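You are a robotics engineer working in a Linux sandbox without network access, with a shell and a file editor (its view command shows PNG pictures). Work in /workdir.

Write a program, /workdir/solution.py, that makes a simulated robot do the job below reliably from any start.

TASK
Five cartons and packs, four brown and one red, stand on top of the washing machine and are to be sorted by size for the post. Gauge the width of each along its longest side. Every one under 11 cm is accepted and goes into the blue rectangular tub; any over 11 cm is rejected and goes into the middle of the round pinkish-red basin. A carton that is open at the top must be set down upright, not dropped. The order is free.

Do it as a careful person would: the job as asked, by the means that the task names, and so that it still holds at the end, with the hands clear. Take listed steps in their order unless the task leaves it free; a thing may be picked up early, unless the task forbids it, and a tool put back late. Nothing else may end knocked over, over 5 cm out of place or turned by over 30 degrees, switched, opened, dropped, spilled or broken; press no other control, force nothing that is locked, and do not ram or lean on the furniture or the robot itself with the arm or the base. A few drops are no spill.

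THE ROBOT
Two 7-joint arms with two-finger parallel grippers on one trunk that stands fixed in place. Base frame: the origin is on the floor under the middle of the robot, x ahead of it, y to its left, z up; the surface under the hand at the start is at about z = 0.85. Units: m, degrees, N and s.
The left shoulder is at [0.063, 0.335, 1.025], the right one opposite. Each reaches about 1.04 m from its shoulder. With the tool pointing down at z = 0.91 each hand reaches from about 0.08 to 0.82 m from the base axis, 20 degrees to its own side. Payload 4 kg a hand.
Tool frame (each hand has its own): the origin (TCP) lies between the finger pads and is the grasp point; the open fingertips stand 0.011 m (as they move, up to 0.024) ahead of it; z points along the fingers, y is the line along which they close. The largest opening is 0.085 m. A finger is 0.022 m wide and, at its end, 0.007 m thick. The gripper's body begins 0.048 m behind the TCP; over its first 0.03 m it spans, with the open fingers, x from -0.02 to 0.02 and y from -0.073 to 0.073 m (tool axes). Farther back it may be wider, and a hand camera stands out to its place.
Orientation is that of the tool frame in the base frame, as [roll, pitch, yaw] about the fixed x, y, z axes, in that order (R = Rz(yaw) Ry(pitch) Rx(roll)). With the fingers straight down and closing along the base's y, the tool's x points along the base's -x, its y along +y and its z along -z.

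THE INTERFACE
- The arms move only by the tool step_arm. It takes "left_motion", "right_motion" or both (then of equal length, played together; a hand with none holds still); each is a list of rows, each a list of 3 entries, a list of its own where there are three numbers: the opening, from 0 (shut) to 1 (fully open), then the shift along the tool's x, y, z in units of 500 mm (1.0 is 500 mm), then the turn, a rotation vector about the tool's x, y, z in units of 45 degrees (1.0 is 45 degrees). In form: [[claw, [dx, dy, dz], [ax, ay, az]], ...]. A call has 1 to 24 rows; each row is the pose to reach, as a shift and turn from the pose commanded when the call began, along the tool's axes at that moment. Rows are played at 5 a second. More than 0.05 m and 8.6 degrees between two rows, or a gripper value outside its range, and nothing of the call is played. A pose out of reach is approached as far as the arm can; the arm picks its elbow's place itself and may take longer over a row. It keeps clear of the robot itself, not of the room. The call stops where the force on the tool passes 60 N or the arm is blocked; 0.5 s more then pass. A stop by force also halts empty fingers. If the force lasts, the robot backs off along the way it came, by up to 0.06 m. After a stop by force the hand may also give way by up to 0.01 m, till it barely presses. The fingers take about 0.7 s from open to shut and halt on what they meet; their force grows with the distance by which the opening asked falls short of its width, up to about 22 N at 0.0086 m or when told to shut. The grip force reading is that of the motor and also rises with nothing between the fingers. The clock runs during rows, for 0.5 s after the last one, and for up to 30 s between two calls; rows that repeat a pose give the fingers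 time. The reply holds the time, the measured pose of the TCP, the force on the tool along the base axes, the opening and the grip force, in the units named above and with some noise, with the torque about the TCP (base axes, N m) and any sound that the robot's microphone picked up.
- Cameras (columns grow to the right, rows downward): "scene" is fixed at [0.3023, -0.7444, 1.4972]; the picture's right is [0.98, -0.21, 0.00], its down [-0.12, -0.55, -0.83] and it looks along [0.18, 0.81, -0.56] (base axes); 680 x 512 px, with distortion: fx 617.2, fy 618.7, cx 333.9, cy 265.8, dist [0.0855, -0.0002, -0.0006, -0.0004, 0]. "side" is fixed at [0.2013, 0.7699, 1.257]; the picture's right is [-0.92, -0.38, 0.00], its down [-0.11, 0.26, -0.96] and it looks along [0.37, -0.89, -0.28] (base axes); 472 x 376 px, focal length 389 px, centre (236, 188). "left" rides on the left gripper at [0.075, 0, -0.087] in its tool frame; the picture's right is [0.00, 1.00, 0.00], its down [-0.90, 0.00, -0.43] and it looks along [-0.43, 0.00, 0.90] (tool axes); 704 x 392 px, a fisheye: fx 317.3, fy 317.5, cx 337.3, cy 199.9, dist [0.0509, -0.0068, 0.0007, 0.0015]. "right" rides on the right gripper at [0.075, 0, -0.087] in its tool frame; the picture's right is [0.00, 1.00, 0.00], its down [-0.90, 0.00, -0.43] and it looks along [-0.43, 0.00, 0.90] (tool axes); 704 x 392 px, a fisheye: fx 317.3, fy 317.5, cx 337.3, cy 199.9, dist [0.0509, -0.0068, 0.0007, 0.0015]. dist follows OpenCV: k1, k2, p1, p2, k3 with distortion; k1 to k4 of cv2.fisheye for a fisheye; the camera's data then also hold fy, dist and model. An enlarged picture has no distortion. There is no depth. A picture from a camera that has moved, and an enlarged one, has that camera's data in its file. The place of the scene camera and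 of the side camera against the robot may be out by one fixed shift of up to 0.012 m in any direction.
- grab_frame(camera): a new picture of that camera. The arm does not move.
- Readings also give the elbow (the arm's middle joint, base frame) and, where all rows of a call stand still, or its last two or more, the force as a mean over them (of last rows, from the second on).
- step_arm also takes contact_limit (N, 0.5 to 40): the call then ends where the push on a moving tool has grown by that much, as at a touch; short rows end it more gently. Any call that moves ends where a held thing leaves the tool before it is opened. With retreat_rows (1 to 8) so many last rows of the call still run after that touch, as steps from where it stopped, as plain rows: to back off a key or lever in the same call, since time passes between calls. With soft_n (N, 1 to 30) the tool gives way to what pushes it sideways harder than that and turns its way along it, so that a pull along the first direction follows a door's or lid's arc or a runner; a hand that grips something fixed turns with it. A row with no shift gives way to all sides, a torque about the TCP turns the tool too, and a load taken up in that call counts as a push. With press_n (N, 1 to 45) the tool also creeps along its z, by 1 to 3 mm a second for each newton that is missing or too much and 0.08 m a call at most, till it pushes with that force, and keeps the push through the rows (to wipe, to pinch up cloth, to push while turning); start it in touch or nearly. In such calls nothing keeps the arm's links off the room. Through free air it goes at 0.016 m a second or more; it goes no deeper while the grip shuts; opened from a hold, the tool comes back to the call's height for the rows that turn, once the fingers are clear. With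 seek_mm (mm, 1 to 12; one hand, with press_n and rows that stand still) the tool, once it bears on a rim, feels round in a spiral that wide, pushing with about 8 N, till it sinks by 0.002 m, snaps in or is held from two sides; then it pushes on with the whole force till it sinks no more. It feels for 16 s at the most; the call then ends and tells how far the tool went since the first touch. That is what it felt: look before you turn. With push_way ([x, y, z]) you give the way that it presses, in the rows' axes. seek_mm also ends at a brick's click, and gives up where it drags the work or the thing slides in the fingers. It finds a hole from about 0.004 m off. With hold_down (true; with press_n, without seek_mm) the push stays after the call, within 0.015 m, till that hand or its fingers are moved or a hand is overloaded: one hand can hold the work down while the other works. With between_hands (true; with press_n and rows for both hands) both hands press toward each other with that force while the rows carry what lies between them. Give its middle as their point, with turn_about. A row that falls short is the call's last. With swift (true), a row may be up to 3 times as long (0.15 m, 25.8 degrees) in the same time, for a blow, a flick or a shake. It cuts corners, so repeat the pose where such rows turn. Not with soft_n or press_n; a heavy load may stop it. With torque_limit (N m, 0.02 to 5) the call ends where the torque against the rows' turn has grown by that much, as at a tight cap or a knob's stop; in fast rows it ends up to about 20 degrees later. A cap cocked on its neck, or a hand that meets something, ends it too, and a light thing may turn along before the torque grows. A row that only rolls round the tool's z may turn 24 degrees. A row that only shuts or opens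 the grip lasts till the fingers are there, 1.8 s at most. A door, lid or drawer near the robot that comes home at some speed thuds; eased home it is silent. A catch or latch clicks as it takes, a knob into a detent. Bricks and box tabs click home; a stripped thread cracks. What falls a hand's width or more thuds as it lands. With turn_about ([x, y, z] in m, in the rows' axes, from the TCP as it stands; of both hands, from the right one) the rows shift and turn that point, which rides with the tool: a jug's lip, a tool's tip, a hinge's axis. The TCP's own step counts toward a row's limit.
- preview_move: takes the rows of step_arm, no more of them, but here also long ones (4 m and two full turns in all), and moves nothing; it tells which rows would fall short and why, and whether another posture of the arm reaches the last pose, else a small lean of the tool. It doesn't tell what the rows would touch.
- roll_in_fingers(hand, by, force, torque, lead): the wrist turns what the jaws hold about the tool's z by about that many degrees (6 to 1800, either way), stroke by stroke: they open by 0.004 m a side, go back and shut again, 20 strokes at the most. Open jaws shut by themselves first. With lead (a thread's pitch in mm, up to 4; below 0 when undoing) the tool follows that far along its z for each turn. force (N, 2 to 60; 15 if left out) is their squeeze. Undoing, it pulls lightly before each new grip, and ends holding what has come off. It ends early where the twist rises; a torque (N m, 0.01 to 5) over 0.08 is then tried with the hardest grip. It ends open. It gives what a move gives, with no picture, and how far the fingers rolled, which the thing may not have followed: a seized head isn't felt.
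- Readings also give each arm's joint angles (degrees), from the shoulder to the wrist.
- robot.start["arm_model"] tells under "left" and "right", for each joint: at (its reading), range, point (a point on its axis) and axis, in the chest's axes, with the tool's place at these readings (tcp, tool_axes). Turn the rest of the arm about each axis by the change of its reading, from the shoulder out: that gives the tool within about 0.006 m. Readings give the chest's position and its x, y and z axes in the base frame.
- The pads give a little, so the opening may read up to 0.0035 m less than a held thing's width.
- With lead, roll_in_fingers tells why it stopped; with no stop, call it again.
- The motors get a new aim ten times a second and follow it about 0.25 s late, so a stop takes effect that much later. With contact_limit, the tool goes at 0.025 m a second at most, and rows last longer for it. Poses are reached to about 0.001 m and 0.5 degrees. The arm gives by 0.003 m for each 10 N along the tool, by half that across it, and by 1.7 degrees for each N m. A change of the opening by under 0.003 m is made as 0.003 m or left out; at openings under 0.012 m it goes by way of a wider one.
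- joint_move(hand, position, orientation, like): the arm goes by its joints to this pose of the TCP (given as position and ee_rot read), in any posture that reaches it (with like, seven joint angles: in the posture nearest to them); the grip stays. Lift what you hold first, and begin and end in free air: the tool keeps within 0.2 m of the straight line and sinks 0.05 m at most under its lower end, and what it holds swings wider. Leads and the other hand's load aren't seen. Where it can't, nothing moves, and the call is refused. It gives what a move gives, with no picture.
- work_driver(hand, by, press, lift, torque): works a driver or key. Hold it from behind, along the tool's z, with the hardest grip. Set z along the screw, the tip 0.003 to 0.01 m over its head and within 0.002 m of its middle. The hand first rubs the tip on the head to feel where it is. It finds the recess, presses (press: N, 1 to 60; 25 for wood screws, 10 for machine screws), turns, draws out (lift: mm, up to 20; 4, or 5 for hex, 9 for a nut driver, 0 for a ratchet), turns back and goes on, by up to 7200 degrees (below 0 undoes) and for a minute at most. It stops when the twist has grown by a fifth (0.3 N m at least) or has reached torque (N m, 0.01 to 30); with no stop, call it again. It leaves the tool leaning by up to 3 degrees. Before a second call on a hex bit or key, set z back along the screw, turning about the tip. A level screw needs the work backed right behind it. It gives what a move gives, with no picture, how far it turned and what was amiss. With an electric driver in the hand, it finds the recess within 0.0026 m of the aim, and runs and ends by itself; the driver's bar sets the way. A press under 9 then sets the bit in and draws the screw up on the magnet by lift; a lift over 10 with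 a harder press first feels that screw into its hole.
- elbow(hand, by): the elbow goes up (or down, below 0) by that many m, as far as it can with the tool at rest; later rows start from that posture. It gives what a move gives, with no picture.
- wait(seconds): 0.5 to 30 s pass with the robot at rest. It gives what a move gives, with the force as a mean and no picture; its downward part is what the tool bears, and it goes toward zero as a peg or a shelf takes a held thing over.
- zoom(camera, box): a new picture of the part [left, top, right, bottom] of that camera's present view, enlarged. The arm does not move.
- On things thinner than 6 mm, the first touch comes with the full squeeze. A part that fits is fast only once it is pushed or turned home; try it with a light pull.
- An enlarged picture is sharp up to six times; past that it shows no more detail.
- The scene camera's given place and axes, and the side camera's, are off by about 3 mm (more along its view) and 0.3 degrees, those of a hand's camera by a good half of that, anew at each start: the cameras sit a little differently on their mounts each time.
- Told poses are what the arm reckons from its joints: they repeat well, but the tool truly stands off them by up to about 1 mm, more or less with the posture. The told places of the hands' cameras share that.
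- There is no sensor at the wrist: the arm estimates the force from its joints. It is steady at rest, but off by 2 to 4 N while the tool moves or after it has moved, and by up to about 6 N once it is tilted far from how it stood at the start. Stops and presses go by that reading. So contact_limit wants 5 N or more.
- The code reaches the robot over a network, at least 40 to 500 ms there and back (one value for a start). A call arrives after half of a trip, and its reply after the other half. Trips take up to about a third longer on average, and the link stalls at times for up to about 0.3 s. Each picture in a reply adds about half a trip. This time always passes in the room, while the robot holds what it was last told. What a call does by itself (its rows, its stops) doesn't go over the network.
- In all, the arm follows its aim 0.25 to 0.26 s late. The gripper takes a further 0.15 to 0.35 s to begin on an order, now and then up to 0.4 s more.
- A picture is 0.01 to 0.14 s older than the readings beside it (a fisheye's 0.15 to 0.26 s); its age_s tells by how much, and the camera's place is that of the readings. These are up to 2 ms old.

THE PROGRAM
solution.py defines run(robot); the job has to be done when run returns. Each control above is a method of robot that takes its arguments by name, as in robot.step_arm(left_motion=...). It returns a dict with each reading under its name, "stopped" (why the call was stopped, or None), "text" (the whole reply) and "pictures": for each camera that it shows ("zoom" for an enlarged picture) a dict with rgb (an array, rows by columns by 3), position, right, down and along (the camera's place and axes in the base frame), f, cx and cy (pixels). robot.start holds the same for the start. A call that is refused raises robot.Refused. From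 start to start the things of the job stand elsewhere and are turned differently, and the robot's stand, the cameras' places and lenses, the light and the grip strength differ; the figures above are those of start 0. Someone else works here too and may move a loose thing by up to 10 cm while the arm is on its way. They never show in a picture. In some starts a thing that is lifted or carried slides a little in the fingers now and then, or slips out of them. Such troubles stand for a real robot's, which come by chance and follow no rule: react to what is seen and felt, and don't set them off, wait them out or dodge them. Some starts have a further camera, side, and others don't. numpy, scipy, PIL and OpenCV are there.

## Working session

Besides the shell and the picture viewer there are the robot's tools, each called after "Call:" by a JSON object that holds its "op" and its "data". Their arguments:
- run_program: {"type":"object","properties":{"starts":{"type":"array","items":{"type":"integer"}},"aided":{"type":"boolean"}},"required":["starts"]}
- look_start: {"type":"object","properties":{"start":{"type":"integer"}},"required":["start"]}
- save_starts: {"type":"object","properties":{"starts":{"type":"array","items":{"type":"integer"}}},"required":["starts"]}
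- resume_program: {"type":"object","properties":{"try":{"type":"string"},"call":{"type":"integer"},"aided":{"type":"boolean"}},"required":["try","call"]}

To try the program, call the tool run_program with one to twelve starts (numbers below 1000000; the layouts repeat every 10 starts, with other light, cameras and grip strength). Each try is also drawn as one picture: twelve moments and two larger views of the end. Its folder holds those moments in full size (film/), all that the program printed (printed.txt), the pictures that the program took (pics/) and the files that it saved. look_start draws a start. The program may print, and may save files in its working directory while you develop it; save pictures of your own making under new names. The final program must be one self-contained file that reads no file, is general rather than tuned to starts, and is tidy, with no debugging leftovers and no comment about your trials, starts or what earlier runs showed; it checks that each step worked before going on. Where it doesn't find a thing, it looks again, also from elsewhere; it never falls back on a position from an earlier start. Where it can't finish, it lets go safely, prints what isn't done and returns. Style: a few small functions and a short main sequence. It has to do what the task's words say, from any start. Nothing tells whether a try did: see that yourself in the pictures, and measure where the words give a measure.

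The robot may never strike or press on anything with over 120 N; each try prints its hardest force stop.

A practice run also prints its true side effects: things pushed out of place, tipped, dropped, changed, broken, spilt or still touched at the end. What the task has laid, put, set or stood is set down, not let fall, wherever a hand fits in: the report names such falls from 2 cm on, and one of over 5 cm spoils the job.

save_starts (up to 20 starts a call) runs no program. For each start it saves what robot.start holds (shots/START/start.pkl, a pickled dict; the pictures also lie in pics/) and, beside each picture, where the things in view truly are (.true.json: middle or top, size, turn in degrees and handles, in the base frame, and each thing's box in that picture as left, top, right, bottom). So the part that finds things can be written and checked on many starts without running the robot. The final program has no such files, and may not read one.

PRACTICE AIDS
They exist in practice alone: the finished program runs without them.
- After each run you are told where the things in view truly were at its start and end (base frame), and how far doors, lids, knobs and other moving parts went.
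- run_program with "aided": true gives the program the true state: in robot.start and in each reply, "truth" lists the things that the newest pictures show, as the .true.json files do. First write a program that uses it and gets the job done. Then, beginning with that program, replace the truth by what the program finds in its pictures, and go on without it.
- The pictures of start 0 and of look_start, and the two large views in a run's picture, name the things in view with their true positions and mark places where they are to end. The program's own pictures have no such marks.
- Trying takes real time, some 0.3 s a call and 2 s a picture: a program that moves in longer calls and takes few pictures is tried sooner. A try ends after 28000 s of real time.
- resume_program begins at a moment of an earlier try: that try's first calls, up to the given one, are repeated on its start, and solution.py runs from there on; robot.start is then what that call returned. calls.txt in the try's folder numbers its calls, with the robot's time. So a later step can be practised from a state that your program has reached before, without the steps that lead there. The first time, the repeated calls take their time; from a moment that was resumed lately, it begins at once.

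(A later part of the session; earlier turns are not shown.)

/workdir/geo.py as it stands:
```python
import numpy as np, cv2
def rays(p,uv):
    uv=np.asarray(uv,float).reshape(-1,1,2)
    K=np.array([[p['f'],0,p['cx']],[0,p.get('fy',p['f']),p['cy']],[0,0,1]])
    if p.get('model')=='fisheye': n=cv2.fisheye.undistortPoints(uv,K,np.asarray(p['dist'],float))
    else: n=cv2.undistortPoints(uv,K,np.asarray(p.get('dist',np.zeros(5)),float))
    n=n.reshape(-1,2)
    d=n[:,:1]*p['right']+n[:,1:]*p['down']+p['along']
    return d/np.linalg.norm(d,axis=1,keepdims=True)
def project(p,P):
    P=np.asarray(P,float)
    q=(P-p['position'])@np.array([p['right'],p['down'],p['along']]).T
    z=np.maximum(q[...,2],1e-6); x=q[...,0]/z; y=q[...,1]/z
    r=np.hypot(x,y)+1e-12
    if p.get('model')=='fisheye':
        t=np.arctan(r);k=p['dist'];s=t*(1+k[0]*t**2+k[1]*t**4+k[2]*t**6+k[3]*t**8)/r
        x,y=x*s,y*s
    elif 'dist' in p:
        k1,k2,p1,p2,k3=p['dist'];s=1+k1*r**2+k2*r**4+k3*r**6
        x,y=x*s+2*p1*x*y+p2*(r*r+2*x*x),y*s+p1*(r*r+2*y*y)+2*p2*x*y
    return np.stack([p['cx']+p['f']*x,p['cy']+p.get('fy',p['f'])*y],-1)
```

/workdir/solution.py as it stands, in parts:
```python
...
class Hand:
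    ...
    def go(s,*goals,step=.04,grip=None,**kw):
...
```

View /workdir/my/a.png

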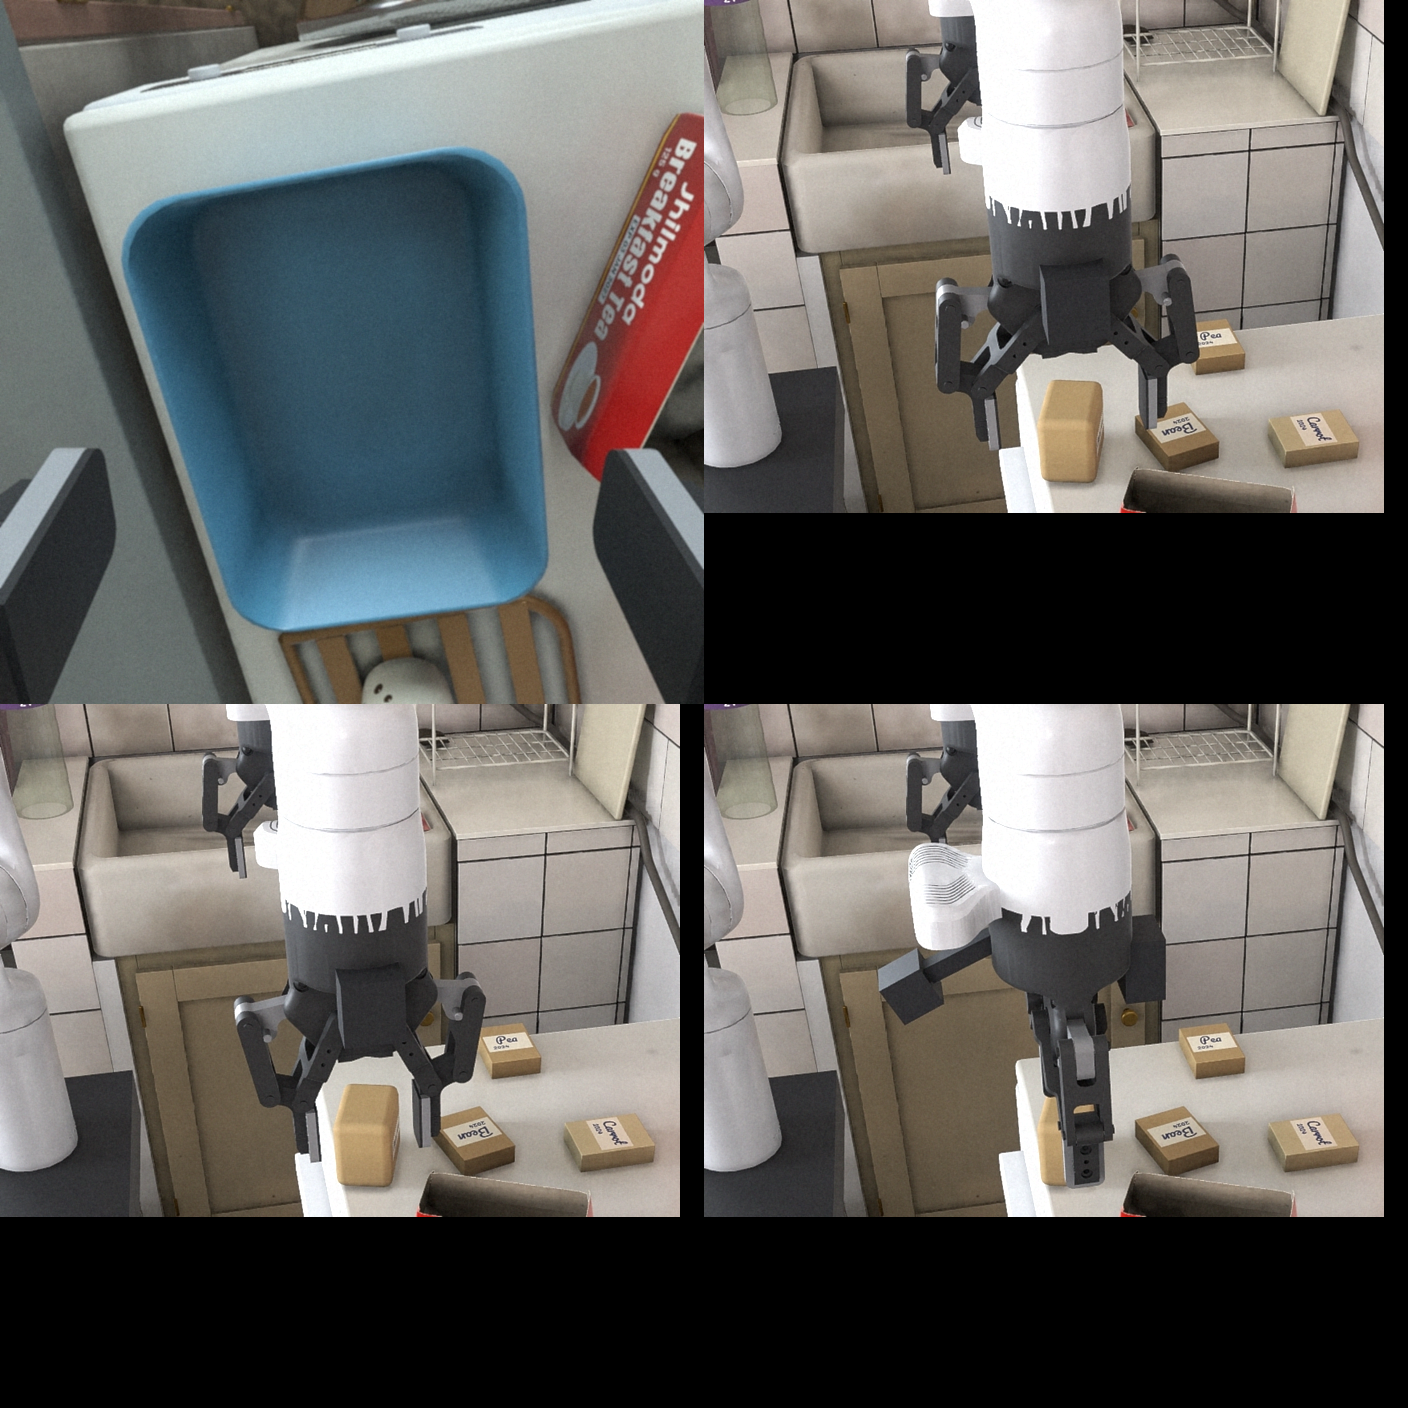

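View /workdir/my/b.png

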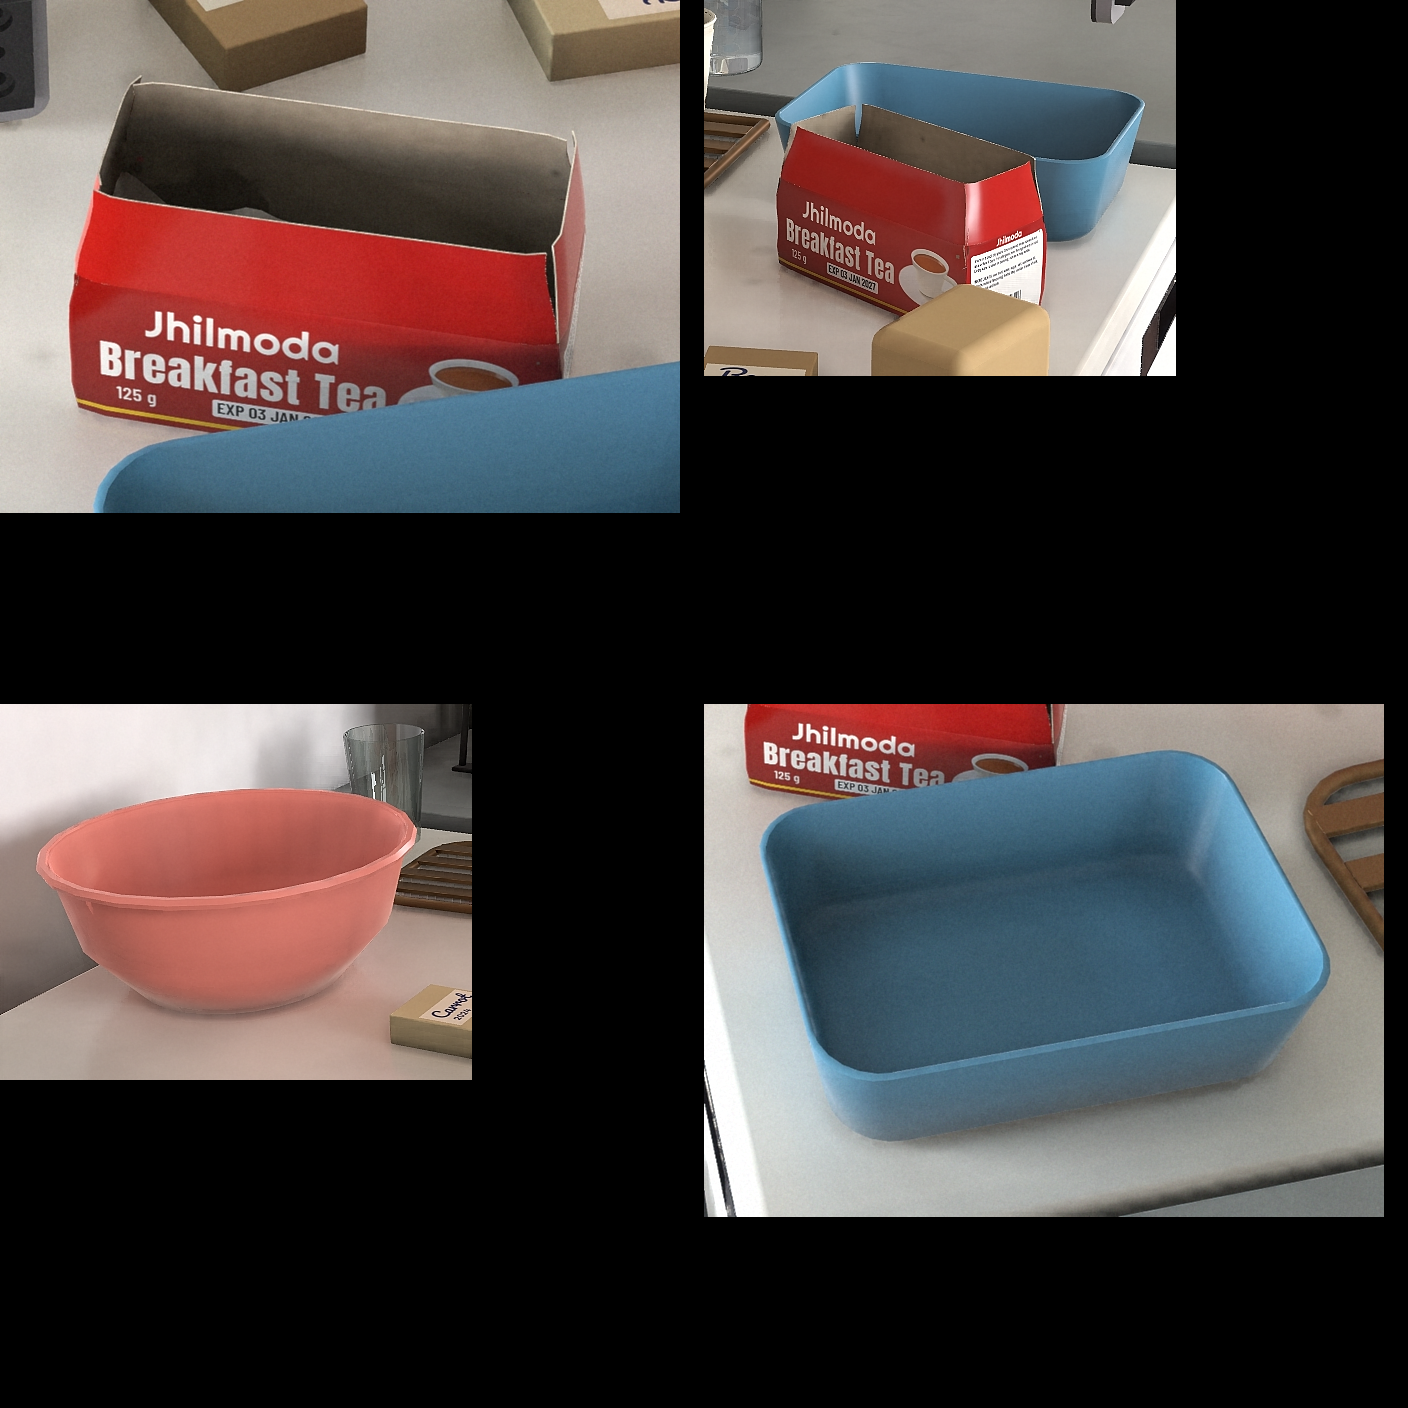

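```bash
cd /workdir; cat >> geo.py <<'E'
import json
def loadpic(f):
    p={k:(np.array(v) if isinstance(v,list) else v) for k,v in json.load(open(f[:-4]+'.json')).items()}
    p['rgb']=cv2.imread(f)[:,:,::-1].copy(); return p
def ortho(p,o,a,b,ra,rb,res=.0004,grid=.01):
    A=np.arange(ra[0],ra[1],res);B=np.arange(rb[0],rb[1],res)
    P=np.array(o)+A[None,:,None]*np.array(a)+B[:,None,None]*np.array(b)
    uv=project(p,P).astype(np.float32)
    im=cv2.remap(p['rgb'],uv[...,0],uv[...,1],cv2.INTER_LINEAR).copy()
    if grid:
      ov=im.copy()
      for g in np.arange(np.ceil(ra[0]/grid),ra[1]/grid):
        x=int(round((g*grid-ra[0])/res));cv2.line(ov,(x,0),(x,len(B)),(0,255,0) if g%5 else (255,255,0),1)
        if g%2==0:cv2.putText(im,'%d'%g,(x+1,10),0,.35,(255,0,255));cv2.putText(ov,'%d'%g,(x+1,10),0,.35,(255,0,255))
      for g in np.arange(np.ceil(rb[0]/grid),rb[1]/grid):
        y=int(round((g*grid-rb[0])/res));cv2.line(ov,(0,y),(len(A),y),(0,255,0) if g%5 else (255,255,0),1)
        if g%2==0:cv2.putText(im,'%d'%g,(0,y),0,.35,(255,0,255));cv2.putText(ov,'%d'%g,(0,y),0,.35,(255,0,255))
      im=cv2.addWeighted(im,.7,ov,.3,0)
    return im
E
python3 -c "
from geo import *
D='runs/002_start0/pics/'
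o=[.36,-.1995,1.0997]
g=lambda i:(255*(i/255.)**.6).astype(np.uint8)
a=ortho(loadpic(D+'007_zoom.png'),o,[1,0,0],[0,0,-1],(-.11,.11),(-.2,.04))
b=ortho(loadpic(D+'009_zoom.png'),o,[1,0,0],[0,0,-1],(-.11,.11),(-.2,.04))
c=ortho(loadpic(D+'012_zoom.png'),o,[1,0,0],[0,0,-1],(-.12,.1),(-.2,.04))
p=loadpic(D+'003_zoom.png')
d=ortho(p,[.49,-.23,.853],[0,1,0],[1,0,0],(-.11,.11),(-.12,.12))
e=ortho(p,[.49,-.23,.905],[0,1,0],[1,0,0],(-.11,.11),(-.12,.12))
p=loadpic(D+'014_zoom.png');y=np.radians(156);u=np.array([np.cos(y),np.sin(y),0]);v=np.array([-np.sin(y),np.cos(y),0])
f=ortho(p,np.array([.476,-.089,.85])-v*.033,u,[0,0,-1],(-.11,.11),(-.16,.08))
L=[g(i)[:600,:550] for i in (a,b,c,d,e,f)]
cv2.imwrite('my/a.png',np.vstack([np.hstack(L[:3]),np.hstack(L[3:])])[:,:,::-1])
"
```

```text
(no output)
```

View /workdir/my/a.png

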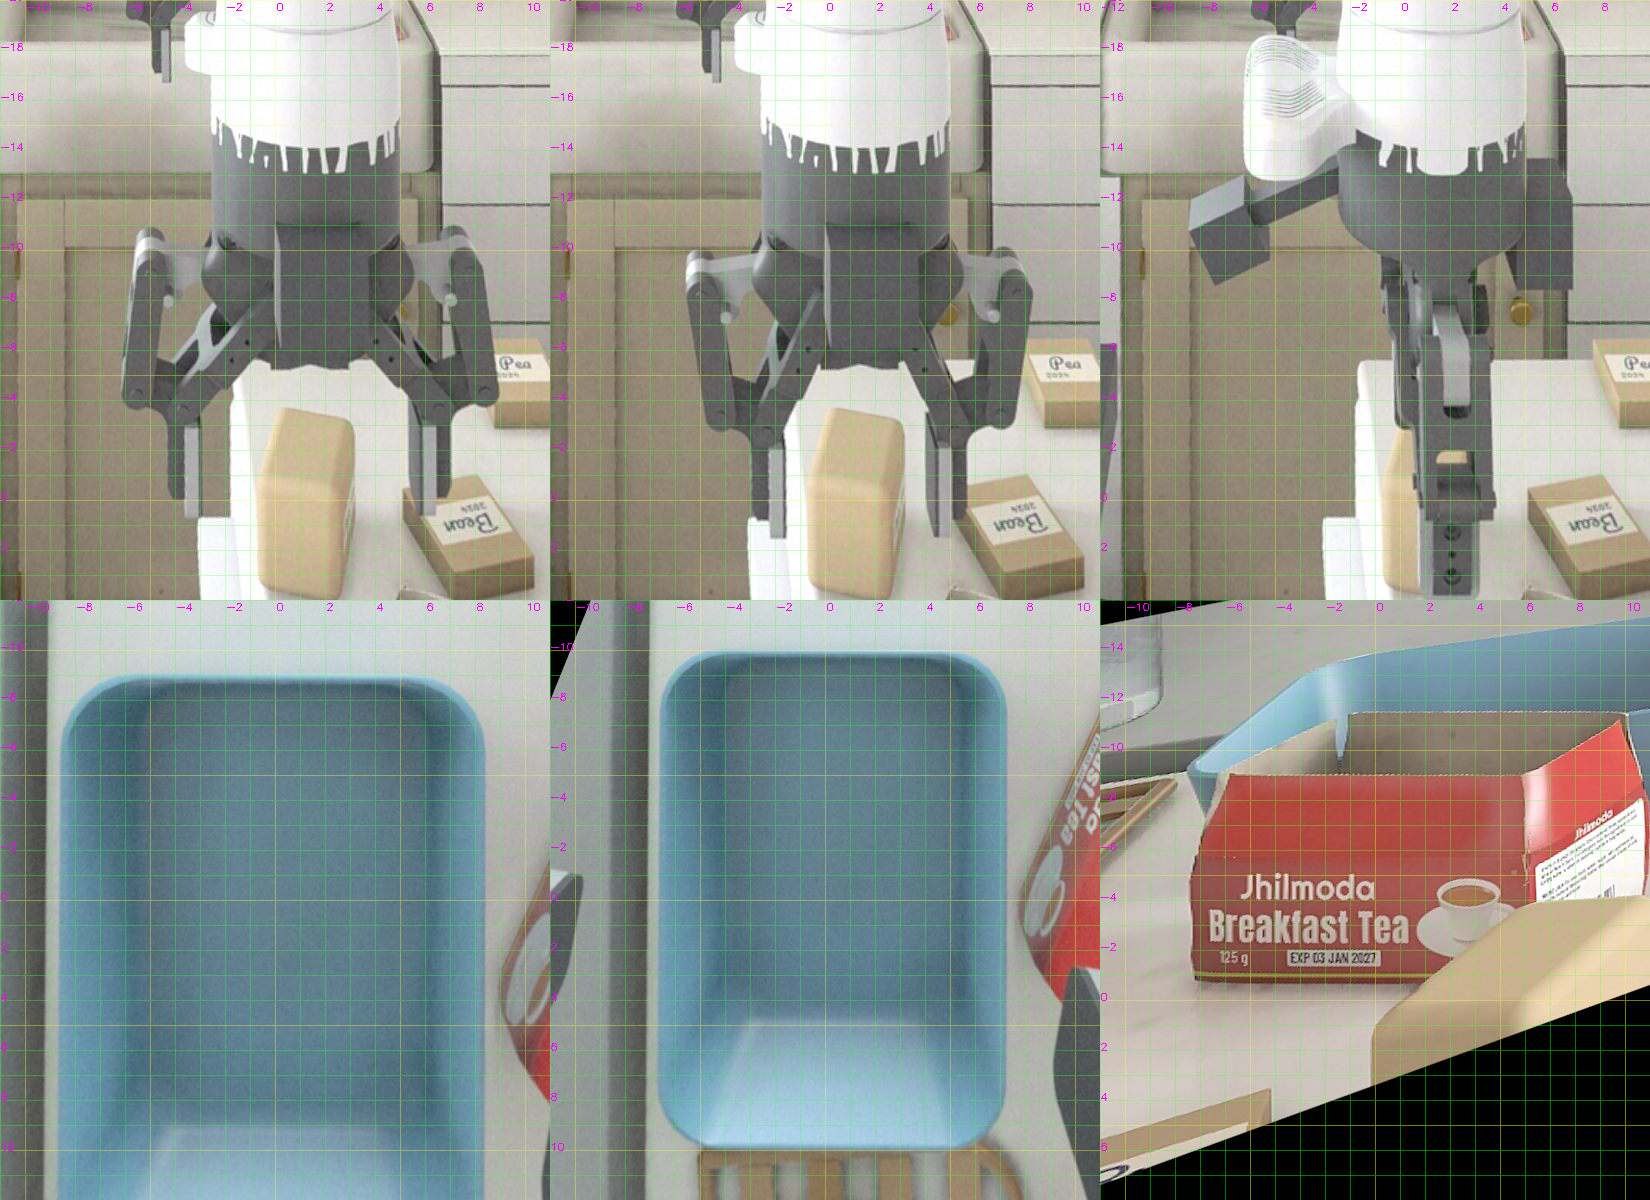

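```bash
cd /workdir; mkdir -p src; cat > src/a_head.py <<'E'
"""Gauge the cartons on the washing machine and sort them: under 11 cm to the tub, over it to the basin."""
from dataclasses import dataclass, field, replace
from itertools import product

import cv2
import numpy as np
from scipy.spatial.transform import Rotation

TOP = 0.85          # height of the washing machine's top
LIMIT = 0.11        # longest side that is still accepted
FLOOR = 0.003       # thickness of a container's floor
JAWS = 0.085        # largest opening
WRIST = 0.31        # from the TCP back to the wrist
ARM = 0.725         # from the shoulder to the wrist, nearly stretched
SHOULDER = np.array([0.063, 0.335, 1.025])
CABINET = (0.53, 1.335)     # beyond this x the wrist stays under this z, clear of the wall cabinet


class Trouble(Exception):
    """A step did not go as planned; the hand backs off and the top is looked over again."""


def unit(degrees):
    return np.array([np.cos(np.radians(degrees)), np.sin(np.radians(degrees))])


def frame(degrees):
    """Rows: the directions along and across a yaw."""
    return np.array([unit(degrees), unit(degrees + 90)])


def wrap(angle, period=360):
    return (angle + period / 2) % period - period / 2


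# ---------------------------------------------------------------- things

@dataclass(eq=False)
class Thing:
    """An upright box or bowl. kind: brown, red, tub or basin; yaw is that of its long side."""
    kind: str
    xy: np.ndarray
    yaw: float
    size: np.ndarray
    base: float = TOP

    @property
    def top(self):
        return self.base + self.size[2]

    @property
    def hollow(self):
        return self.kind in ("tub", "basin")

    @property
    def rounding(self):
        return {"tub": 0.025, "basin": self.size[1] / 2}.get(self.kind, 0.0)

    @property
    def taper(self):
        """By how much a container's foot is narrower than its rim, on each side."""
        return {"tub": 0.15, "basin": 0.45}.get(self.kind, 0.0) * self.size[2]

    def local(self, xy):
        return (xy - self.xy) @ frame(self.yaw).T

    def outside(self, xy):
        """Signed distance from the outline, seen from above."""
        q = np.abs(self.local(xy)) - self.size[:2] / 2 + self.rounding
        return np.linalg.norm(np.maximum(q, 0), axis=-1) + np.minimum(q.max(-1), 0) - self.rounding

    def gap(self, points):
        """Room between this thing and points that come down from above."""
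        side, above = self.outside(points[:, :2]), points[:, 2] - self.top
        if self.hollow:
            side = np.maximum(side, self.taper * np.minimum(above, 0) / self.size[2] - side - 0.002)
        return np.maximum(side, above).min()

    def sole(self):
        """Points that cover the underside."""
        grid = np.array(list(product(np.linspace(-0.5, 0.5, 9), repeat=2)))
        return np.c_[self.xy + grid * self.size[:2] @ frame(self.yaw), np.full(len(grid), self.base)]


def room(points, things):
    return min([thing.gap(points) for thing in things], default=1.0)

E
cat > src/c_hand.py <<'E'

# ---------------------------------------------------------------- hands
# A pose is [x, y, z, heading, tilt]: the camera looks along the heading, the fingers lean that way by the tilt.

def axes(pose):
    return Rotation.from_euler("ZY", [pose[3], -pose[4]], degrees=True).as_matrix() * [-1, 1, -1]


def raised(pose, by):
    return pose + [0, 0, by, 0, 0]


def wrist(pose):
    return pose[:3] - WRIST * axes(pose)[:, 2]


def tip(opening):
    """How far the fingertips stand ahead of the TCP."""
    return np.sqrt(0.057 ** 2 - (opening / 2 - 0.005) ** 2) - 0.032


def gripper_parts(opening):
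    """Boxes (low and high corner, tool frame) that hold the fingers, knuckles, body and fittings."""
    y, z = opening / 2, tip(opening)
    finger = [[[-0.011, y, z - 0.044], [0.011, y + 0.0135, z]],
              [[-0.020, y, -0.110], [0.020, y + 0.031, z - 0.044]]]
    body = [[[-0.020, -y, -0.100], [0.020, y, -0.048]],
            [[-0.038, -0.038, -0.200], [0.038, 0.038, -0.092]],
            [[-0.055, -0.018, -0.135], [-0.030, 0.018, -0.083]],
            [[0.060, -0.015, -0.125], [0.102, 0.015, -0.078]]]
    return np.concatenate([finger, np.multiply(finger, [1, -1, 1]), body])


def gripper_points(pose, opening, parts=slice(None)):
    share = np.array(list(product((0, 0.5, 1), repeat=3)))
    boxes = gripper_parts(opening)[parts]
    points = boxes[:, :1] + share * (boxes[:, 1:] - boxes[:, :1])
    return pose[:3] + points.reshape(-1, 3) @ axes(pose).T


class Hand:
    def __init__(self, robot, side):
        self.robot, self.side = robot, side
        self.sign = 1 if side == "left" else -1
        self.shoulder = SHOULDER * [1, self.sign, 1]
        self.asked, self.pose = JAWS, np.zeros(5)
        self.read(robot.start)

    def read(self, reply):
        self.axes = Rotation.from_euler("xyz", reply[self.side + "_ee_rot"], degrees=True).as_matrix()
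        heading = np.degrees(np.arctan2(-self.axes[0, 1], self.axes[1, 1]))
        heading = self.pose[3] + wrap(heading - self.pose[3])
        tilt = np.degrees(np.arctan2(unit(heading) @ self.axes[:2, 2], -self.axes[2, 2]))
        self.pose = np.array([*reply[self.side + "_position"], heading, tilt])
        self.opening = reply[self.side + "_opening"]
        self.squeeze = reply[self.side + "_finger_force"]

    def rows(self, poses):
        return [[self.asked / JAWS, (self.axes.T @ (pose[:3] - self.pose[:3]) / 0.5).tolist(),
                 (Rotation.from_matrix(self.axes.T @ axes(pose)).as_rotvec(degrees=True) / 45).tolist()]
                for pose in poses]

    def bearing(self, point):
        x, y = point[:2] - self.shoulder[:2]
        return np.degrees(np.arctan2(y, x))

    def unwind(self, pose):
        """The same pose with its heading counted within the last joint's range."""
        bearing = self.bearing(wrist(pose))
        return np.array([*pose[:3], bearing + self.sign * (self.sign * (pose[3] - bearing) % 360), pose[4]])

    def reaches(self, pose):
        arm = wrist(pose) - self.shoulder
        inward = -axes(pose)[:2, 2] @ arm[:2] / np.linalg.norm(arm[:2])
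        return (0.3 < np.linalg.norm(arm) < ARM and inward < 0.15
                and abs(wrap(pose[3] - self.bearing(wrist(pose)))) > 22)

    def route(self, goals, step):
        """Poses for rows through the goals, eased at both ends and kept under the wall cabinet."""
        stops = [self.pose, *goals]
        line = np.concatenate([np.linspace(a, b, 40) for a, b in zip(stops, stops[1:])])
        for pose in line[1:]:
            x, _, z = wrist(pose)
            pose[2] -= max(0, z - CABINET[1] - 5 * max(0, CABINET[0] - x))
        moves = np.diff(line, axis=0)
        effort = np.maximum(np.linalg.norm(moves[:, :3], axis=1) / step, np.linalg.norm(moves[:, 3:], axis=1) / 7.5)
        done = np.r_[0, np.cumsum(effort + 1e-9)]
        pace = np.r_[0.4, np.ones(int(done[-1]) + 1), 0.4]
        marks = np.cumsum(pace) / pace.sum() * done[-1]
        return np.stack([np.interp(marks, done, column) for column in line.T], axis=1)

    def move(self, *goals, step=0.04):
        stopped = play({self: self.route(goals, step)})
        if stopped or np.linalg.norm(self.pose[:3] - goals[-1][:3]) > 0.008:
            raise Trouble(f"the {self.side} hand did not get there ({stopped or 'out of reach'})")

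    def lower(self, goal, force):
        """Go gently to the goal or to a touch before it; returns the height that was left."""
        stopped = play({self: self.route([goal], 0.002)}, contact_limit=force)
        return self.pose[2] - goal[2] if stopped else 0.0

    def jaws(self, opening):
        self.asked = float(np.clip(opening, 0, JAWS))
        self.read(self.robot.step_arm(**{self.side + "_motion": [[self.asked / JAWS, [0, 0, 0], [0, 0, 0]]] * 4}))


def play(routes, **options):
    """Run the hands through their routes together; returns why they were stopped, if they were."""
    count = max(map(len, routes.values()))
    robot = next(iter(routes)).robot
    for chunk in np.array_split(np.arange(count), -(-count // 22)):
        reply = robot.step_arm(**{hand.side + "_motion": hand.rows(route[np.minimum(chunk, len(route) - 1)])
                                  for hand, route in routes.items()}, **options)
        for hand in routes:
            hand.read(reply)
        if reply["stopped"]:
            return reply["stopped"]
    return None

E
cat > src/d_plan.py <<'E'

# ---------------------------------------------------------------- planning

@dataclass
class Grip:
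    """A way to hold a carton: heading less the carton's yaw, tilt, and the TCP ahead of and above its foot."""
    hand: Hand
    turn: float
    tilt: float
    width: float
    ahead: float
    height: float

    @property
    def spread(self):
        return min(JAWS, self.width + 0.02)

    def pose(self, carton):
        heading = carton.yaw + self.turn
        xy = carton.xy + self.ahead * unit(heading)
        return self.hand.unwind(np.array([*xy, carton.base + self.height, heading, self.tilt]))

    def room(self, carton, things, opening):
        return room(gripper_points(self.pose(carton), opening), things)

    def hover(self, carton):
        """The pose with the open fingers well above everything that stands on the top."""
        pose = self.pose(carton)
        return raised(pose, max(TOP + 0.14, carton.top + 0.07) - pose[2])


def grips(carton, hands, tilts):
    """All grips across either side of the carton, with the pads on its middle and the body above its top."""
    for hand, turn, tilt in product(hands, (0, 90, 180, 270), tilts):
        width = carton.size[1 if turn % 180 == 0 else 0]
        if width < JAWS - 0.009:
            cos, sin = unit(tilt)
            tips = tip(width) * cos + 0.011 * abs(sin)
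            body = 0.048 * cos - 0.02 * abs(sin)
            height = max(tips + 0.007, carton.size[2] - body + 0.003 + 0.008 * (tilt == 0))
            pad = min(carton.size[2] - height + tips, 0.037) / 2
            yield Grip(hand, turn, tilt, width, (pad - tip(width)) * sin, height)


def turned_round(spot):
    return [spot, replace(spot, yaw=spot.yaw + 180)]


def tub_spots(carton, scene):
    """Places in the tub, best first: crosswise in a row on its floor, then on top of low cartons."""
    tub, packed = scene.tub, scene.packed
    towards = np.sign(tub.local(packed[0].xy)[0]) if packed else np.sign(unit(tub.yaw) @ [1, -0.5])
    spots = []
    for along, turn in product(np.arange(0.07, -0.07, -0.001) * (towards or 1), (90, 0)):
        spot = replace(carton, xy=tub.xy + along * unit(tub.yaw), yaw=tub.yaw + turn, base=TOP + FLOOR)
        under = [thing for thing in packed if thing.outside(spot.sole()[:, :2]).min() < 0.005]
        spot.base = max([thing.top for thing in under], default=spot.base)
        if tub.gap(spot.sole()) < 0.005 or spot.base > tub.top - 0.008:
            continue
        if not under:
            spots.append((turn == 0, spot))
            continue
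        bearers = [thing for thing in under if thing.top > spot.base - 0.006]
        borne = np.min([thing.outside(spot.sole()[:, :2]) for thing in bearers], axis=0) < 0.004
        if borne.mean() > 0.6:
            spots.append((20 * (spot.base - TOP) + 0.2 * (1 - borne.mean()) + (turn == 0) * 0.05
                          - min(room(spot.sole(), [tub] + [t for t in packed if t not in under]), 0.025), spot))
    return [spot for _, spot in sorted(spots, key=lambda pair: pair[0])]


def can_set(grip, spot, things):
    """Whether the hand reaches the spot and has room there to let go."""
    pose = grip.pose(spot)
    rim = max([thing.top for thing in things if thing.outside(spot.xy) < 0], default=spot.base)
    return (grip.hand.reaches(pose) and grip.hand.reaches(raised(pose, rim + 0.03 - spot.base))
            and grip.room(spot, things, grip.width + 0.007) > 0.0)


def basin_spot(carton, grip, basin):
    """The middle of the basin, with the fingers leaning away from the shoulder."""
    heading = grip.hand.bearing(basin.xy) + 180
    return replace(carton, xy=basin.xy, yaw=heading - grip.turn, base=TOP + FLOOR)


def final_spot(carton, grip, scene):
    """Where this grip can leave the carton for good, or None."""
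    if carton.size.max() > LIMIT:
        spot = basin_spot(carton, grip, scene.basin)
        return spot if grip.hand.reaches(raised(grip.pose(spot), 0.03)) else None
    things = scene.others(carton)
    for spot in tub_spots(carton, scene):
        if any(can_set(g, spot, things) for g in grips(carton, scene.hands, [0])):
            options = [s for s in turned_round(spot) if can_set(grip, s, things)]
            return min(options, key=lambda s: abs(grip.pose(s)[3] - grip.pose(carton)[3]), default=None)
    return None


def open_spot(carton, grip, scene):
    """A bare place within easy reach of both hands, to set the carton down for another grip."""
    things = scene.others(carton)
    places = np.array(list(product(np.arange(0.44, 0.60, 0.02), np.arange(-0.10, 0.11, 0.02))))
    free = np.minimum(scene.bare(places, carton), 0.09) - 0.05 * np.linalg.norm(places - carton.xy, axis=1)
    for xy, turn in product(places[np.argsort(-free)[:20]], (0, 45, -45, 90, -90)):
        spot = replace(carton, xy=xy, yaw=carton.yaw + turn, base=TOP)
        if can_set(grip, spot, things) and room(spot.sole(), things) > 0.02:
            return spot
    return None


def choose(scene):
    """The next carton, its grip and its spot: tall ones first, straight to their place where a grip allows it."""
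    options = []
    for carton in scene.waiting:
        rejected = carton.size.max() > LIMIT
        for grip in grips(carton, scene.hands, (-30, -35, 0) if rejected else (0, -20, 20, -30)):
            if not (grip.hand.reaches(grip.pose(carton)) and grip.hand.reaches(grip.hover(carton))):
                continue
            space = grip.room(carton, scene.others(carton), grip.spread)
            cost = 0.02 * abs(grip.tilt) - 3 * (carton.size[2] > 0.04) + 800 * max(0, 0.008 - space)
            cost += 10 * max(0, 0.03 - space) + 0.1 * abs(grip.pose(carton)[3] - grip.hand.pose[3]) / 180
            if rejected:
                cost += 5 * (np.linalg.norm(scene.basin.xy - grip.hand.shoulder[:2]) - 0.9)
            options.append((cost, carton, grip))
    plans = []
    for cost, carton, grip in sorted(options, key=lambda option: option[0]):
        if plans and cost > min(plan[0] for plan in plans):
            break
        spot = final_spot(carton, grip, scene)
        if spot is None:
            cost, spot = cost + 1.5 + grip.width, open_spot(carton, grip, scene)
        if spot is not None:
            plans.append((cost, carton, grip, spot))
    return min(plans, key=lambda plan: plan[0])[1:] if plans else None

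E
cat > src/aided.py <<'E'

import pickle, time
LOG=[]
NAMES={'tea box':'red','plastic tub':'tub','plastic basin':'basin','bean seed box':'brown','pea seed box':'brown','carrot seed box':'brown','poppy seed parcel':'brown'}
TRUE={}
def shot(hand,tag,cam=None):
    r=hand.robot.grab_frame(camera=cam or hand.side)
    tr=r['truth']; tr=tr['things'] if isinstance(tr,dict) else tr
    for t in tr:
        if t['name'] in NAMES:
            o=TRUE.get(t['name'])
            if o and np.abs(np.subtract(o['centre'],t['centre'])).max()>.003: print('   truth',tag,t['name'],o['centre'],o['yaw'],'->',t['centre'],t['yaw'],t['tilt'],t['size'],'t',r['t'])
            TRUE[t['name']]=t
    p=dict(r['pictures'][cam or hand.side]); p['rgb']=cv2.imencode('.png',p['rgb'])[1]
    LOG.append(dict(tag=tag,side=hand.side,pic=p,pose=hand.pose.copy(),opening=hand.opening,truth=dict(TRUE),t=r['t']))
def thing(name):
    t=TRUE[name]; s=np.array(t['size']); yaw=t['yaw']
    if s[1]>s[0]: s=s[[1,0,2]]; yaw+=90
    th=Thing(NAMES[name],np.array(t['centre'][:2]),yaw,s,t['foot_top_z'][0]); NAME[th]=name
    return th
NAME={}
@dataclass
class Scene:
    hands:list
    tub:Thing=None
    basin:Thing=None
    waiting:list=field(default_factory=list)
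    packed:list=field(default_factory=list)
    def others(self,carton): return [t for t in [self.tub,self.basin,*self.waiting,*self.packed] if t is not carton]
    def bare(self,places,carton): return np.min([t.outside(places) for t in self.others(carton)],axis=0)
LOOKOUTS=[[0.40,0.12,1.16,295,8],[0.47,0.34,1.15,295,12]]
def survey(hands):
    for pose in LOOKOUTS:
        st=play({h:h.route([np.multiply(pose,[1,h.sign,1,h.sign,1])],0.045) for h in hands})
        if st: print('survey stop',st)
        for h in hands: shot(h,'survey')
    s=Scene(hands,thing('plastic tub'),thing('plastic basin'))
    for n,k in NAMES.items():
        if k in('red','brown'):
            t=thing(n)
            if s.tub.outside(t.xy)<0: s.packed.append(t)
            elif s.basin.outside(t.xy)>0: s.waiting.append(t)
    return s
def check(hand,carton,tag):
    shot(hand,tag); t=thing(NAME[carton])
    if np.linalg.norm(t.xy-carton.xy)>.005 : raise Trouble('moved '+tag)
def report(hand,carton,tag):
    t=TRUE[NAME[carton]]
    rel=hand.axes.T@(np.array(t['centre'])-hand.pose[:3])
    print('  ',tag,'open',hand.opening,'F',hand.squeeze,'rel',np.round(rel*1000,1),'dyaw',round(wrap(t['yaw']-hand.pose[3],90),1),'tilt',t['tilt'],'foot',t['foot_top_z'])
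def transfer(scene,carton,grip,spot):
    hand=grip.hand; pose=grip.pose(carton)
    print(NAME[carton],hand.side,grip.turn,grip.tilt,np.round(pose,3),'->',np.round(grip.pose(spot),3),'room',round(grip.room(carton,scene.others(carton),grip.spread),3))
    hand.asked=grip.spread
    hand.move(grip.hover(carton)); check(hand,carton,'hover')
    hand.move(raised(pose,carton.top+.035-pose[2])); check(hand,carton,'near')
    left=hand.lower(pose,8)
    if left>.003: raise Trouble(f'touched {left}')
    hand.jaws(grip.width-.003)
    shot(hand,'gripped'); report(hand,carton,'gripped')
    goal=grip.pose(spot)
    rejected=carton.size.max()>LIMIT
    level=(TOP+.115 if rejected else TOP+.095)+grip.height
    up=raised(pose,level-pose[2]); over=raised(goal,level-goal[2])
    while not hand.reaches(over) and rejected and np.linalg.norm(over[:2]-goal[:2])<.04: over[:2]+=.005*unit(over[3])
    while not hand.reaches(up): up[:2]-=.005*unit(hand.bearing(up))
    hand.move(up,step=.025); shot(hand,'lifted'); report(hand,carton,'lifted')
    hand.move(over,step=.03); shot(hand,'over'); report(hand,carton,'over')
    for n,o in (('plastic tub',scene.tub),('plastic basin',scene.basin)):
        if np.linalg.norm(thing(n).xy-o.xy)>.004:
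            print('   container moved',n)
            if o.outside(spot.xy)<0:
                new=thing(n); spot=replace(spot,xy=new.xy+o.local(spot.xy)@frame(new.yaw),yaw=spot.yaw+(new.yaw-o.yaw)*(n=='plastic tub')); goal=grip.pose(spot)
                over=raised(goal,level-goal[2]); hand.move(over)
    hand.move(raised(goal,.05),raised(goal,.015),step=.02); shot(hand,'low'); report(hand,carton,'low')
    left=hand.lower(raised(goal,-.004),5)
    print('   set down, left',round(left,4),'z',hand.pose[2]-goal[2])
    shot(hand,'down'); report(hand,carton,'down')
    hand.jaws(grip.width+.007)
    hand.move(raised(hand.pose,.05),over,step=.025); shot(hand,'after')
    t=TRUE[NAME[carton]]; print('   placed err',np.round((np.array(t['centre'][:2])-spot.xy)*1000),t['foot_top_z'],t['tilt'])
    hand.asked=JAWS
def run(robot):
    hands=[Hand(robot,s) for s in('left','right')]
    try:
        for k in range(14):
            scene=survey(hands)
            t=time.time(); plan=choose(scene); print('plan time',round(time.time()-t,1))
            if plan is None: print('left over',[NAME[c] for c in scene.waiting]); break
            try: transfer(scene,*plan)
            except Trouble as e:
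                h=plan[1].hand; print('TROUBLE',e,np.round(h.pose,3),h.opening); shot(h,'trouble'); report(h,plan[0],'trouble')
                h.jaws(JAWS); play({h:h.route([raised(h.pose,max(0,1.0-h.pose[2]))],.03)})
    finally:
        pickle.dump(LOG,open('log.pkl','wb'))
E
cat src/a_head.py src/c_hand.py src/d_plan.py src/aided.py > solution.py; python3 -c "import solution"
```

```text
(no output)
```

Call:
{"op": "run_program", "data": {"starts": [0], "aided": true}}

```text
start 0: the program crashed; ended at 10 s after 3 calls; force stops 0; side effects: none; picture: runs/003_start0/film.png
truly, at the start (base frame, m): tea box middle [0.476, -0.089, 0.889], turned 156.0 degrees; plastic basin middle [0.806, 0.021, 0.899], turned -85.0 degrees; bean seed box middle [0.492, 0.082, 0.86], turned -166.0 degrees; plastic tub middle [0.49, -0.23, 0.877], turned 0.0 degrees; pea seed box middle [0.563, 0.227, 0.86], turned 1.0 degrees; carrot seed box middle [0.614, 0.053, 0.86], turned -90.0 degrees; poppy seed parcel middle [0.395, 0.079, 0.884], turned 73.0 degrees; washing machine power button middle [0.359, -0.178, 0.76], slid to -0.0 (shut 0.0, open 0.002); washing machine program dial middle [0.351, -0.023, 0.776], turned to -0.0 degrees (shut 0.0, open 315.0); washing machine soap drawer middle [0.442, 0.158, 0.77], slid to 0.0 (shut 0.0, open 0.2); paper cup middle [0.69, -0.235, 0.898], turned -10.0 degrees
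truly, at the end (base frame, m): tea box middle [0.476, -0.089, 0.889], turned 156.0 degrees; plastic basin middle [0.806, 0.021, 0.899], turned -85.0 degrees; bean seed box middle [0.492, 0.082, 0.86], turned -166.0 degrees; plastic tub middle [0.49, -0.23, 0.877], turned 0.0 degrees; pea seed box middle [0.563, 0.227, 0.86], turned 1.0 degrees; carrot seed box middle [0.614, 0.053, 0.86], turned -90.0 degrees; poppy seed parcel middle [0.395, 0.079, 0.884], turned 73.0 degrees; washing machine soap drawer middle [0.442, 0.158, 0.77], slid to 0.0 (shut 0.0, open 0.2); washing machine program dial middle [0.351, -0.023, 0.776], turned to -0.0 degrees (shut 0.0, open 315.0); washing machine power button middle [0.359, -0.178, 0.76], slid to -0.0 (shut 0.0, open 0.002); paper cup middle [0.69, -0.235, 0.898], turned -10.0 degrees; bottle cap middle [0.72, -0.388, 1.064], turned -20.0 degrees
truly, parts that move: washing machine power button slides from 0 (shut) to 2 (open) mm: -0 at the start, -0 to -0 on the way, -0 at the end; washing machine program dial turns from 0 (shut) to 315 (open) degrees: -0 at the start, -0 to -0 on the way, -0 at the end; washing machine soap drawer slides from 0 (shut) to 200 (open) mm: 0 at the start, 0 to 0 on the way, 0 at the end
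Traceback (most recent call last):
  File "solution.py", line 427, in run
    scene=survey(hands)
  File "solution.py", line 376, in survey
    for h in hands: shot(h,'survey')
                    ~~~~^^^^^^^^^^^^
  File "solution.py", line 355, in shot
    LOG.append(dict(tag=tag,side=hand.side,pic=p,pose=hand.pose.copy(),opening=hand.opening,truth=dict(TRUE),t=r['t']))
                                                                                                               ~^^^^^
KeyError: 't'
```

```bash
cd /workdir; sed -i "s/,'t',r\['t'\])/)/; s/,t=r\['t'\]))/))/" src/aided.py; cat src/a_head.py src/c_hand.py src/d_plan.py src/aided.py > solution.py; python3 -c "import solution"
```

```text
(no output)
```

Call:
{"op": "run_program", "data": {"starts": [0], "aided": true}}

```text
start 0: the program ran to its end; ended at 189 s after 130 calls; force stops 0; side effects: none; picture: runs/004_start0/film.png
truly, at the start (base frame, m): tea box middle [0.476, -0.089, 0.889], turned 156.0 degrees; plastic basin middle [0.806, 0.021, 0.899], turned -85.0 degrees; bean seed box middle [0.492, 0.082, 0.86], turned -166.0 degrees; plastic tub middle [0.49, -0.23, 0.877], turned 0.0 degrees; pea seed box middle [0.563, 0.227, 0.86], turned 1.0 degrees; carrot seed box middle [0.614, 0.053, 0.86], turned -90.0 degrees; poppy seed parcel middle [0.395, 0.079, 0.884], turned 73.0 degrees; washing machine power button middle [0.359, -0.178, 0.76], slid to -0.0 (shut 0.0, open 0.002); washing machine program dial middle [0.351, -0.023, 0.776], turned to -0.0 degrees (shut 0.0, open 315.0); washing machine soap drawer middle [0.442, 0.158, 0.77], slid to 0.0 (shut 0.0, open 0.2); paper cup middle [0.69, -0.235, 0.898], turned -10.0 degrees
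truly, at the end (base frame, m): tea box middle [0.808, 0.02, 0.904], turned 157.0 degrees; plastic basin middle [0.807, 0.02, 0.899], turned -84.0 degrees; bean seed box middle [0.496, -0.23, 0.864], turned -180.0 degrees; plastic tub middle [0.49, -0.23, 0.877], turned 0.0 degrees; pea seed box middle [0.438, -0.23, 0.864], turned 0.0 degrees; carrot seed box middle [0.476, -0.231, 0.884], turned 0.0 degrees; poppy seed parcel middle [0.551, -0.23, 0.888], turned 90.0 degrees; bottle cap middle [0.72, -0.388, 1.064], turned -20.0 degrees; small water bottle middle [0.72, -0.388, 0.964], turned -20.0 degrees; paper cup middle [0.69, -0.235, 0.898], turned -10.0 degrees; metal trivet middle [0.725, -0.215, 0.854], turned 4.0 degrees; washing machine soap drawer middle [0.442, 0.158, 0.77], slid to 0.0 (shut 0.0, open 0.2); washing machine power button middle [0.359, -0.178, 0.76], slid to -0.0 (shut 0.0, open 0.002)
truly, parts that move: washing machine power button slides from 0 (shut) to 2 (open) mm: -0 at the start, -0 to -0 on the way, -0 at the end; washing machine program dial turns from 0 (shut) to 315 (open) degrees: -0 at the start, -0 to -0 on the way, -0 at the end; washing machine soap drawer slides from 0 (shut) to 200 (open) mm: 0 at the start, 0 to 0 on the way, 0 at the end
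 tilt 1 foot [0.867, 0.888]
   set down, left 0.0046 z 0.0006335167357894855
   truth down bean seed box [0.495, -0.231, 0.878] -180.0 -> [0.495, -0.23, 0.864] -180.0 0 [0.052, 0.07, 0.02]
   down open 0.0697 F 3.9 rel [-0.3  0.2 13.1] dyaw -0.0 tilt 0 foot [0.854, 0.874]
   placed err [0. 0.] [0.854, 0.874] 0
plan time 0.1
pea seed box left 90 0 [  0.563   0.227   0.873 181.      0.   ] -> [  0.438  -0.23    0.876 180.      0.   ] room 0.075
   gripped open 0.0697 F 4.3 rel [-0.3  0.4 13.6] dyaw -0.1 tilt 0 foot [0.85, 0.87]
   truth lifted pea seed box [0.563, 0.227, 0.86] 1.0 -> [0.563, 0.226, 0.955] 0.0 1 [0.052, 0.07, 0.02]
   lifted open 0.0697 F 3.9 rel [-0.3  0.6 13.9] dyaw -0.6 tilt 1 foot [0.945, 0.966]
   truth over pea seed box [0.563, 0.226, 0.955] 0.0 -> [0.438, -0.231, 0.954] 0.0 0 [0.052, 0.07, 0.02]
   over open 0.0697 F 4.4 rel [-1.1  0.5 13.3] dyaw -0.1 tilt 0 foot [0.944, 0.964]
   truth low pea seed box [0.438, -0.231, 0.954] 0.0 -> [0.437, -0.23, 0.879] 0.0 0 [0.052, 0.07, 0.02]
   low open 0.0697 F 4.4 rel [-0.7 -0.  13.2] dyaw -0.1 tilt 0 foot [0.868, 0.889]
   set down, left 0.0 z -0.0005664832642104933
   truth down pea seed box [0.437, -0.23, 0.879] 0.0 -> [0.438, -0.23, 0.864] 0.0 0 [0.052, 0.07, 0.02]
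   down open 0.0697 F 4.7 rel [-0.5  0.1 11.9] dyaw -0.1 tilt 0 foot [0.854, 0.874]
   placed err [0. 0.] [0.854, 0.874] 0
plan time 0.6
carrot seed box right 180 -30 [ 6.07e-01  5.30e-02  8.81e-01 -1.80e+02 -3.00e+01] -> [  0.475  -0.237   0.905 -90.    -30.   ] room 0.05
   gripped open 0.0515 F 4.5 rel [-4.6 -0.4 22. ] dyaw -0.1 tilt 0 foot [0.85, 0.87]
   truth lifted carrot seed box [0.614, 0.054, 0.86] -90.0 -> [0.614, 0.053, 0.954] -90.0 0 [0.052, 0.07, 0.02]
   lifted open 0.0515 F 4.6 rel [-4.5 -0.3 22. ] dyaw -0.2 tilt 0 foot [0.944, 0.964]
   truth over carrot seed box [0.614, 0.053, 0.954] -90.0 -> [0.475, -0.232, 0.956] 0.0 1 [0.052, 0.07, 0.02]
   over open 0.0515 F 4.4 rel [-5.8  0.8 21.4] dyaw 0.3 tilt 1 foot [0.946, 0.967]
   truth low carrot seed box [0.475, -0.232, 0.956] 0.0 -> [0.475, -0.231, 0.898] 0.0 0 [0.052, 0.07, 0.02]
   low open 0.0515 F 4.8 rel [-5.3  0.8 21.4] dyaw 0.3 tilt 0 foot [0.888, 0.908]
   set down, left 0.0058 z 0.0018216372987669427
   truth down carrot seed box [0.475, -0.231, 0.898] 0.0 -> [0.475, -0.231, 0.886] 0.0 1 [0.052, 0.07, 0.02]
   down open 0.0515 F 4.5 rel [-4.9  0.7 20.8] dyaw -0.3 tilt 1 foot [0.875, 0.896]
   placed err [ 1. -1.] [0.874, 0.894] 0
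plan time 0.0
left over []
```

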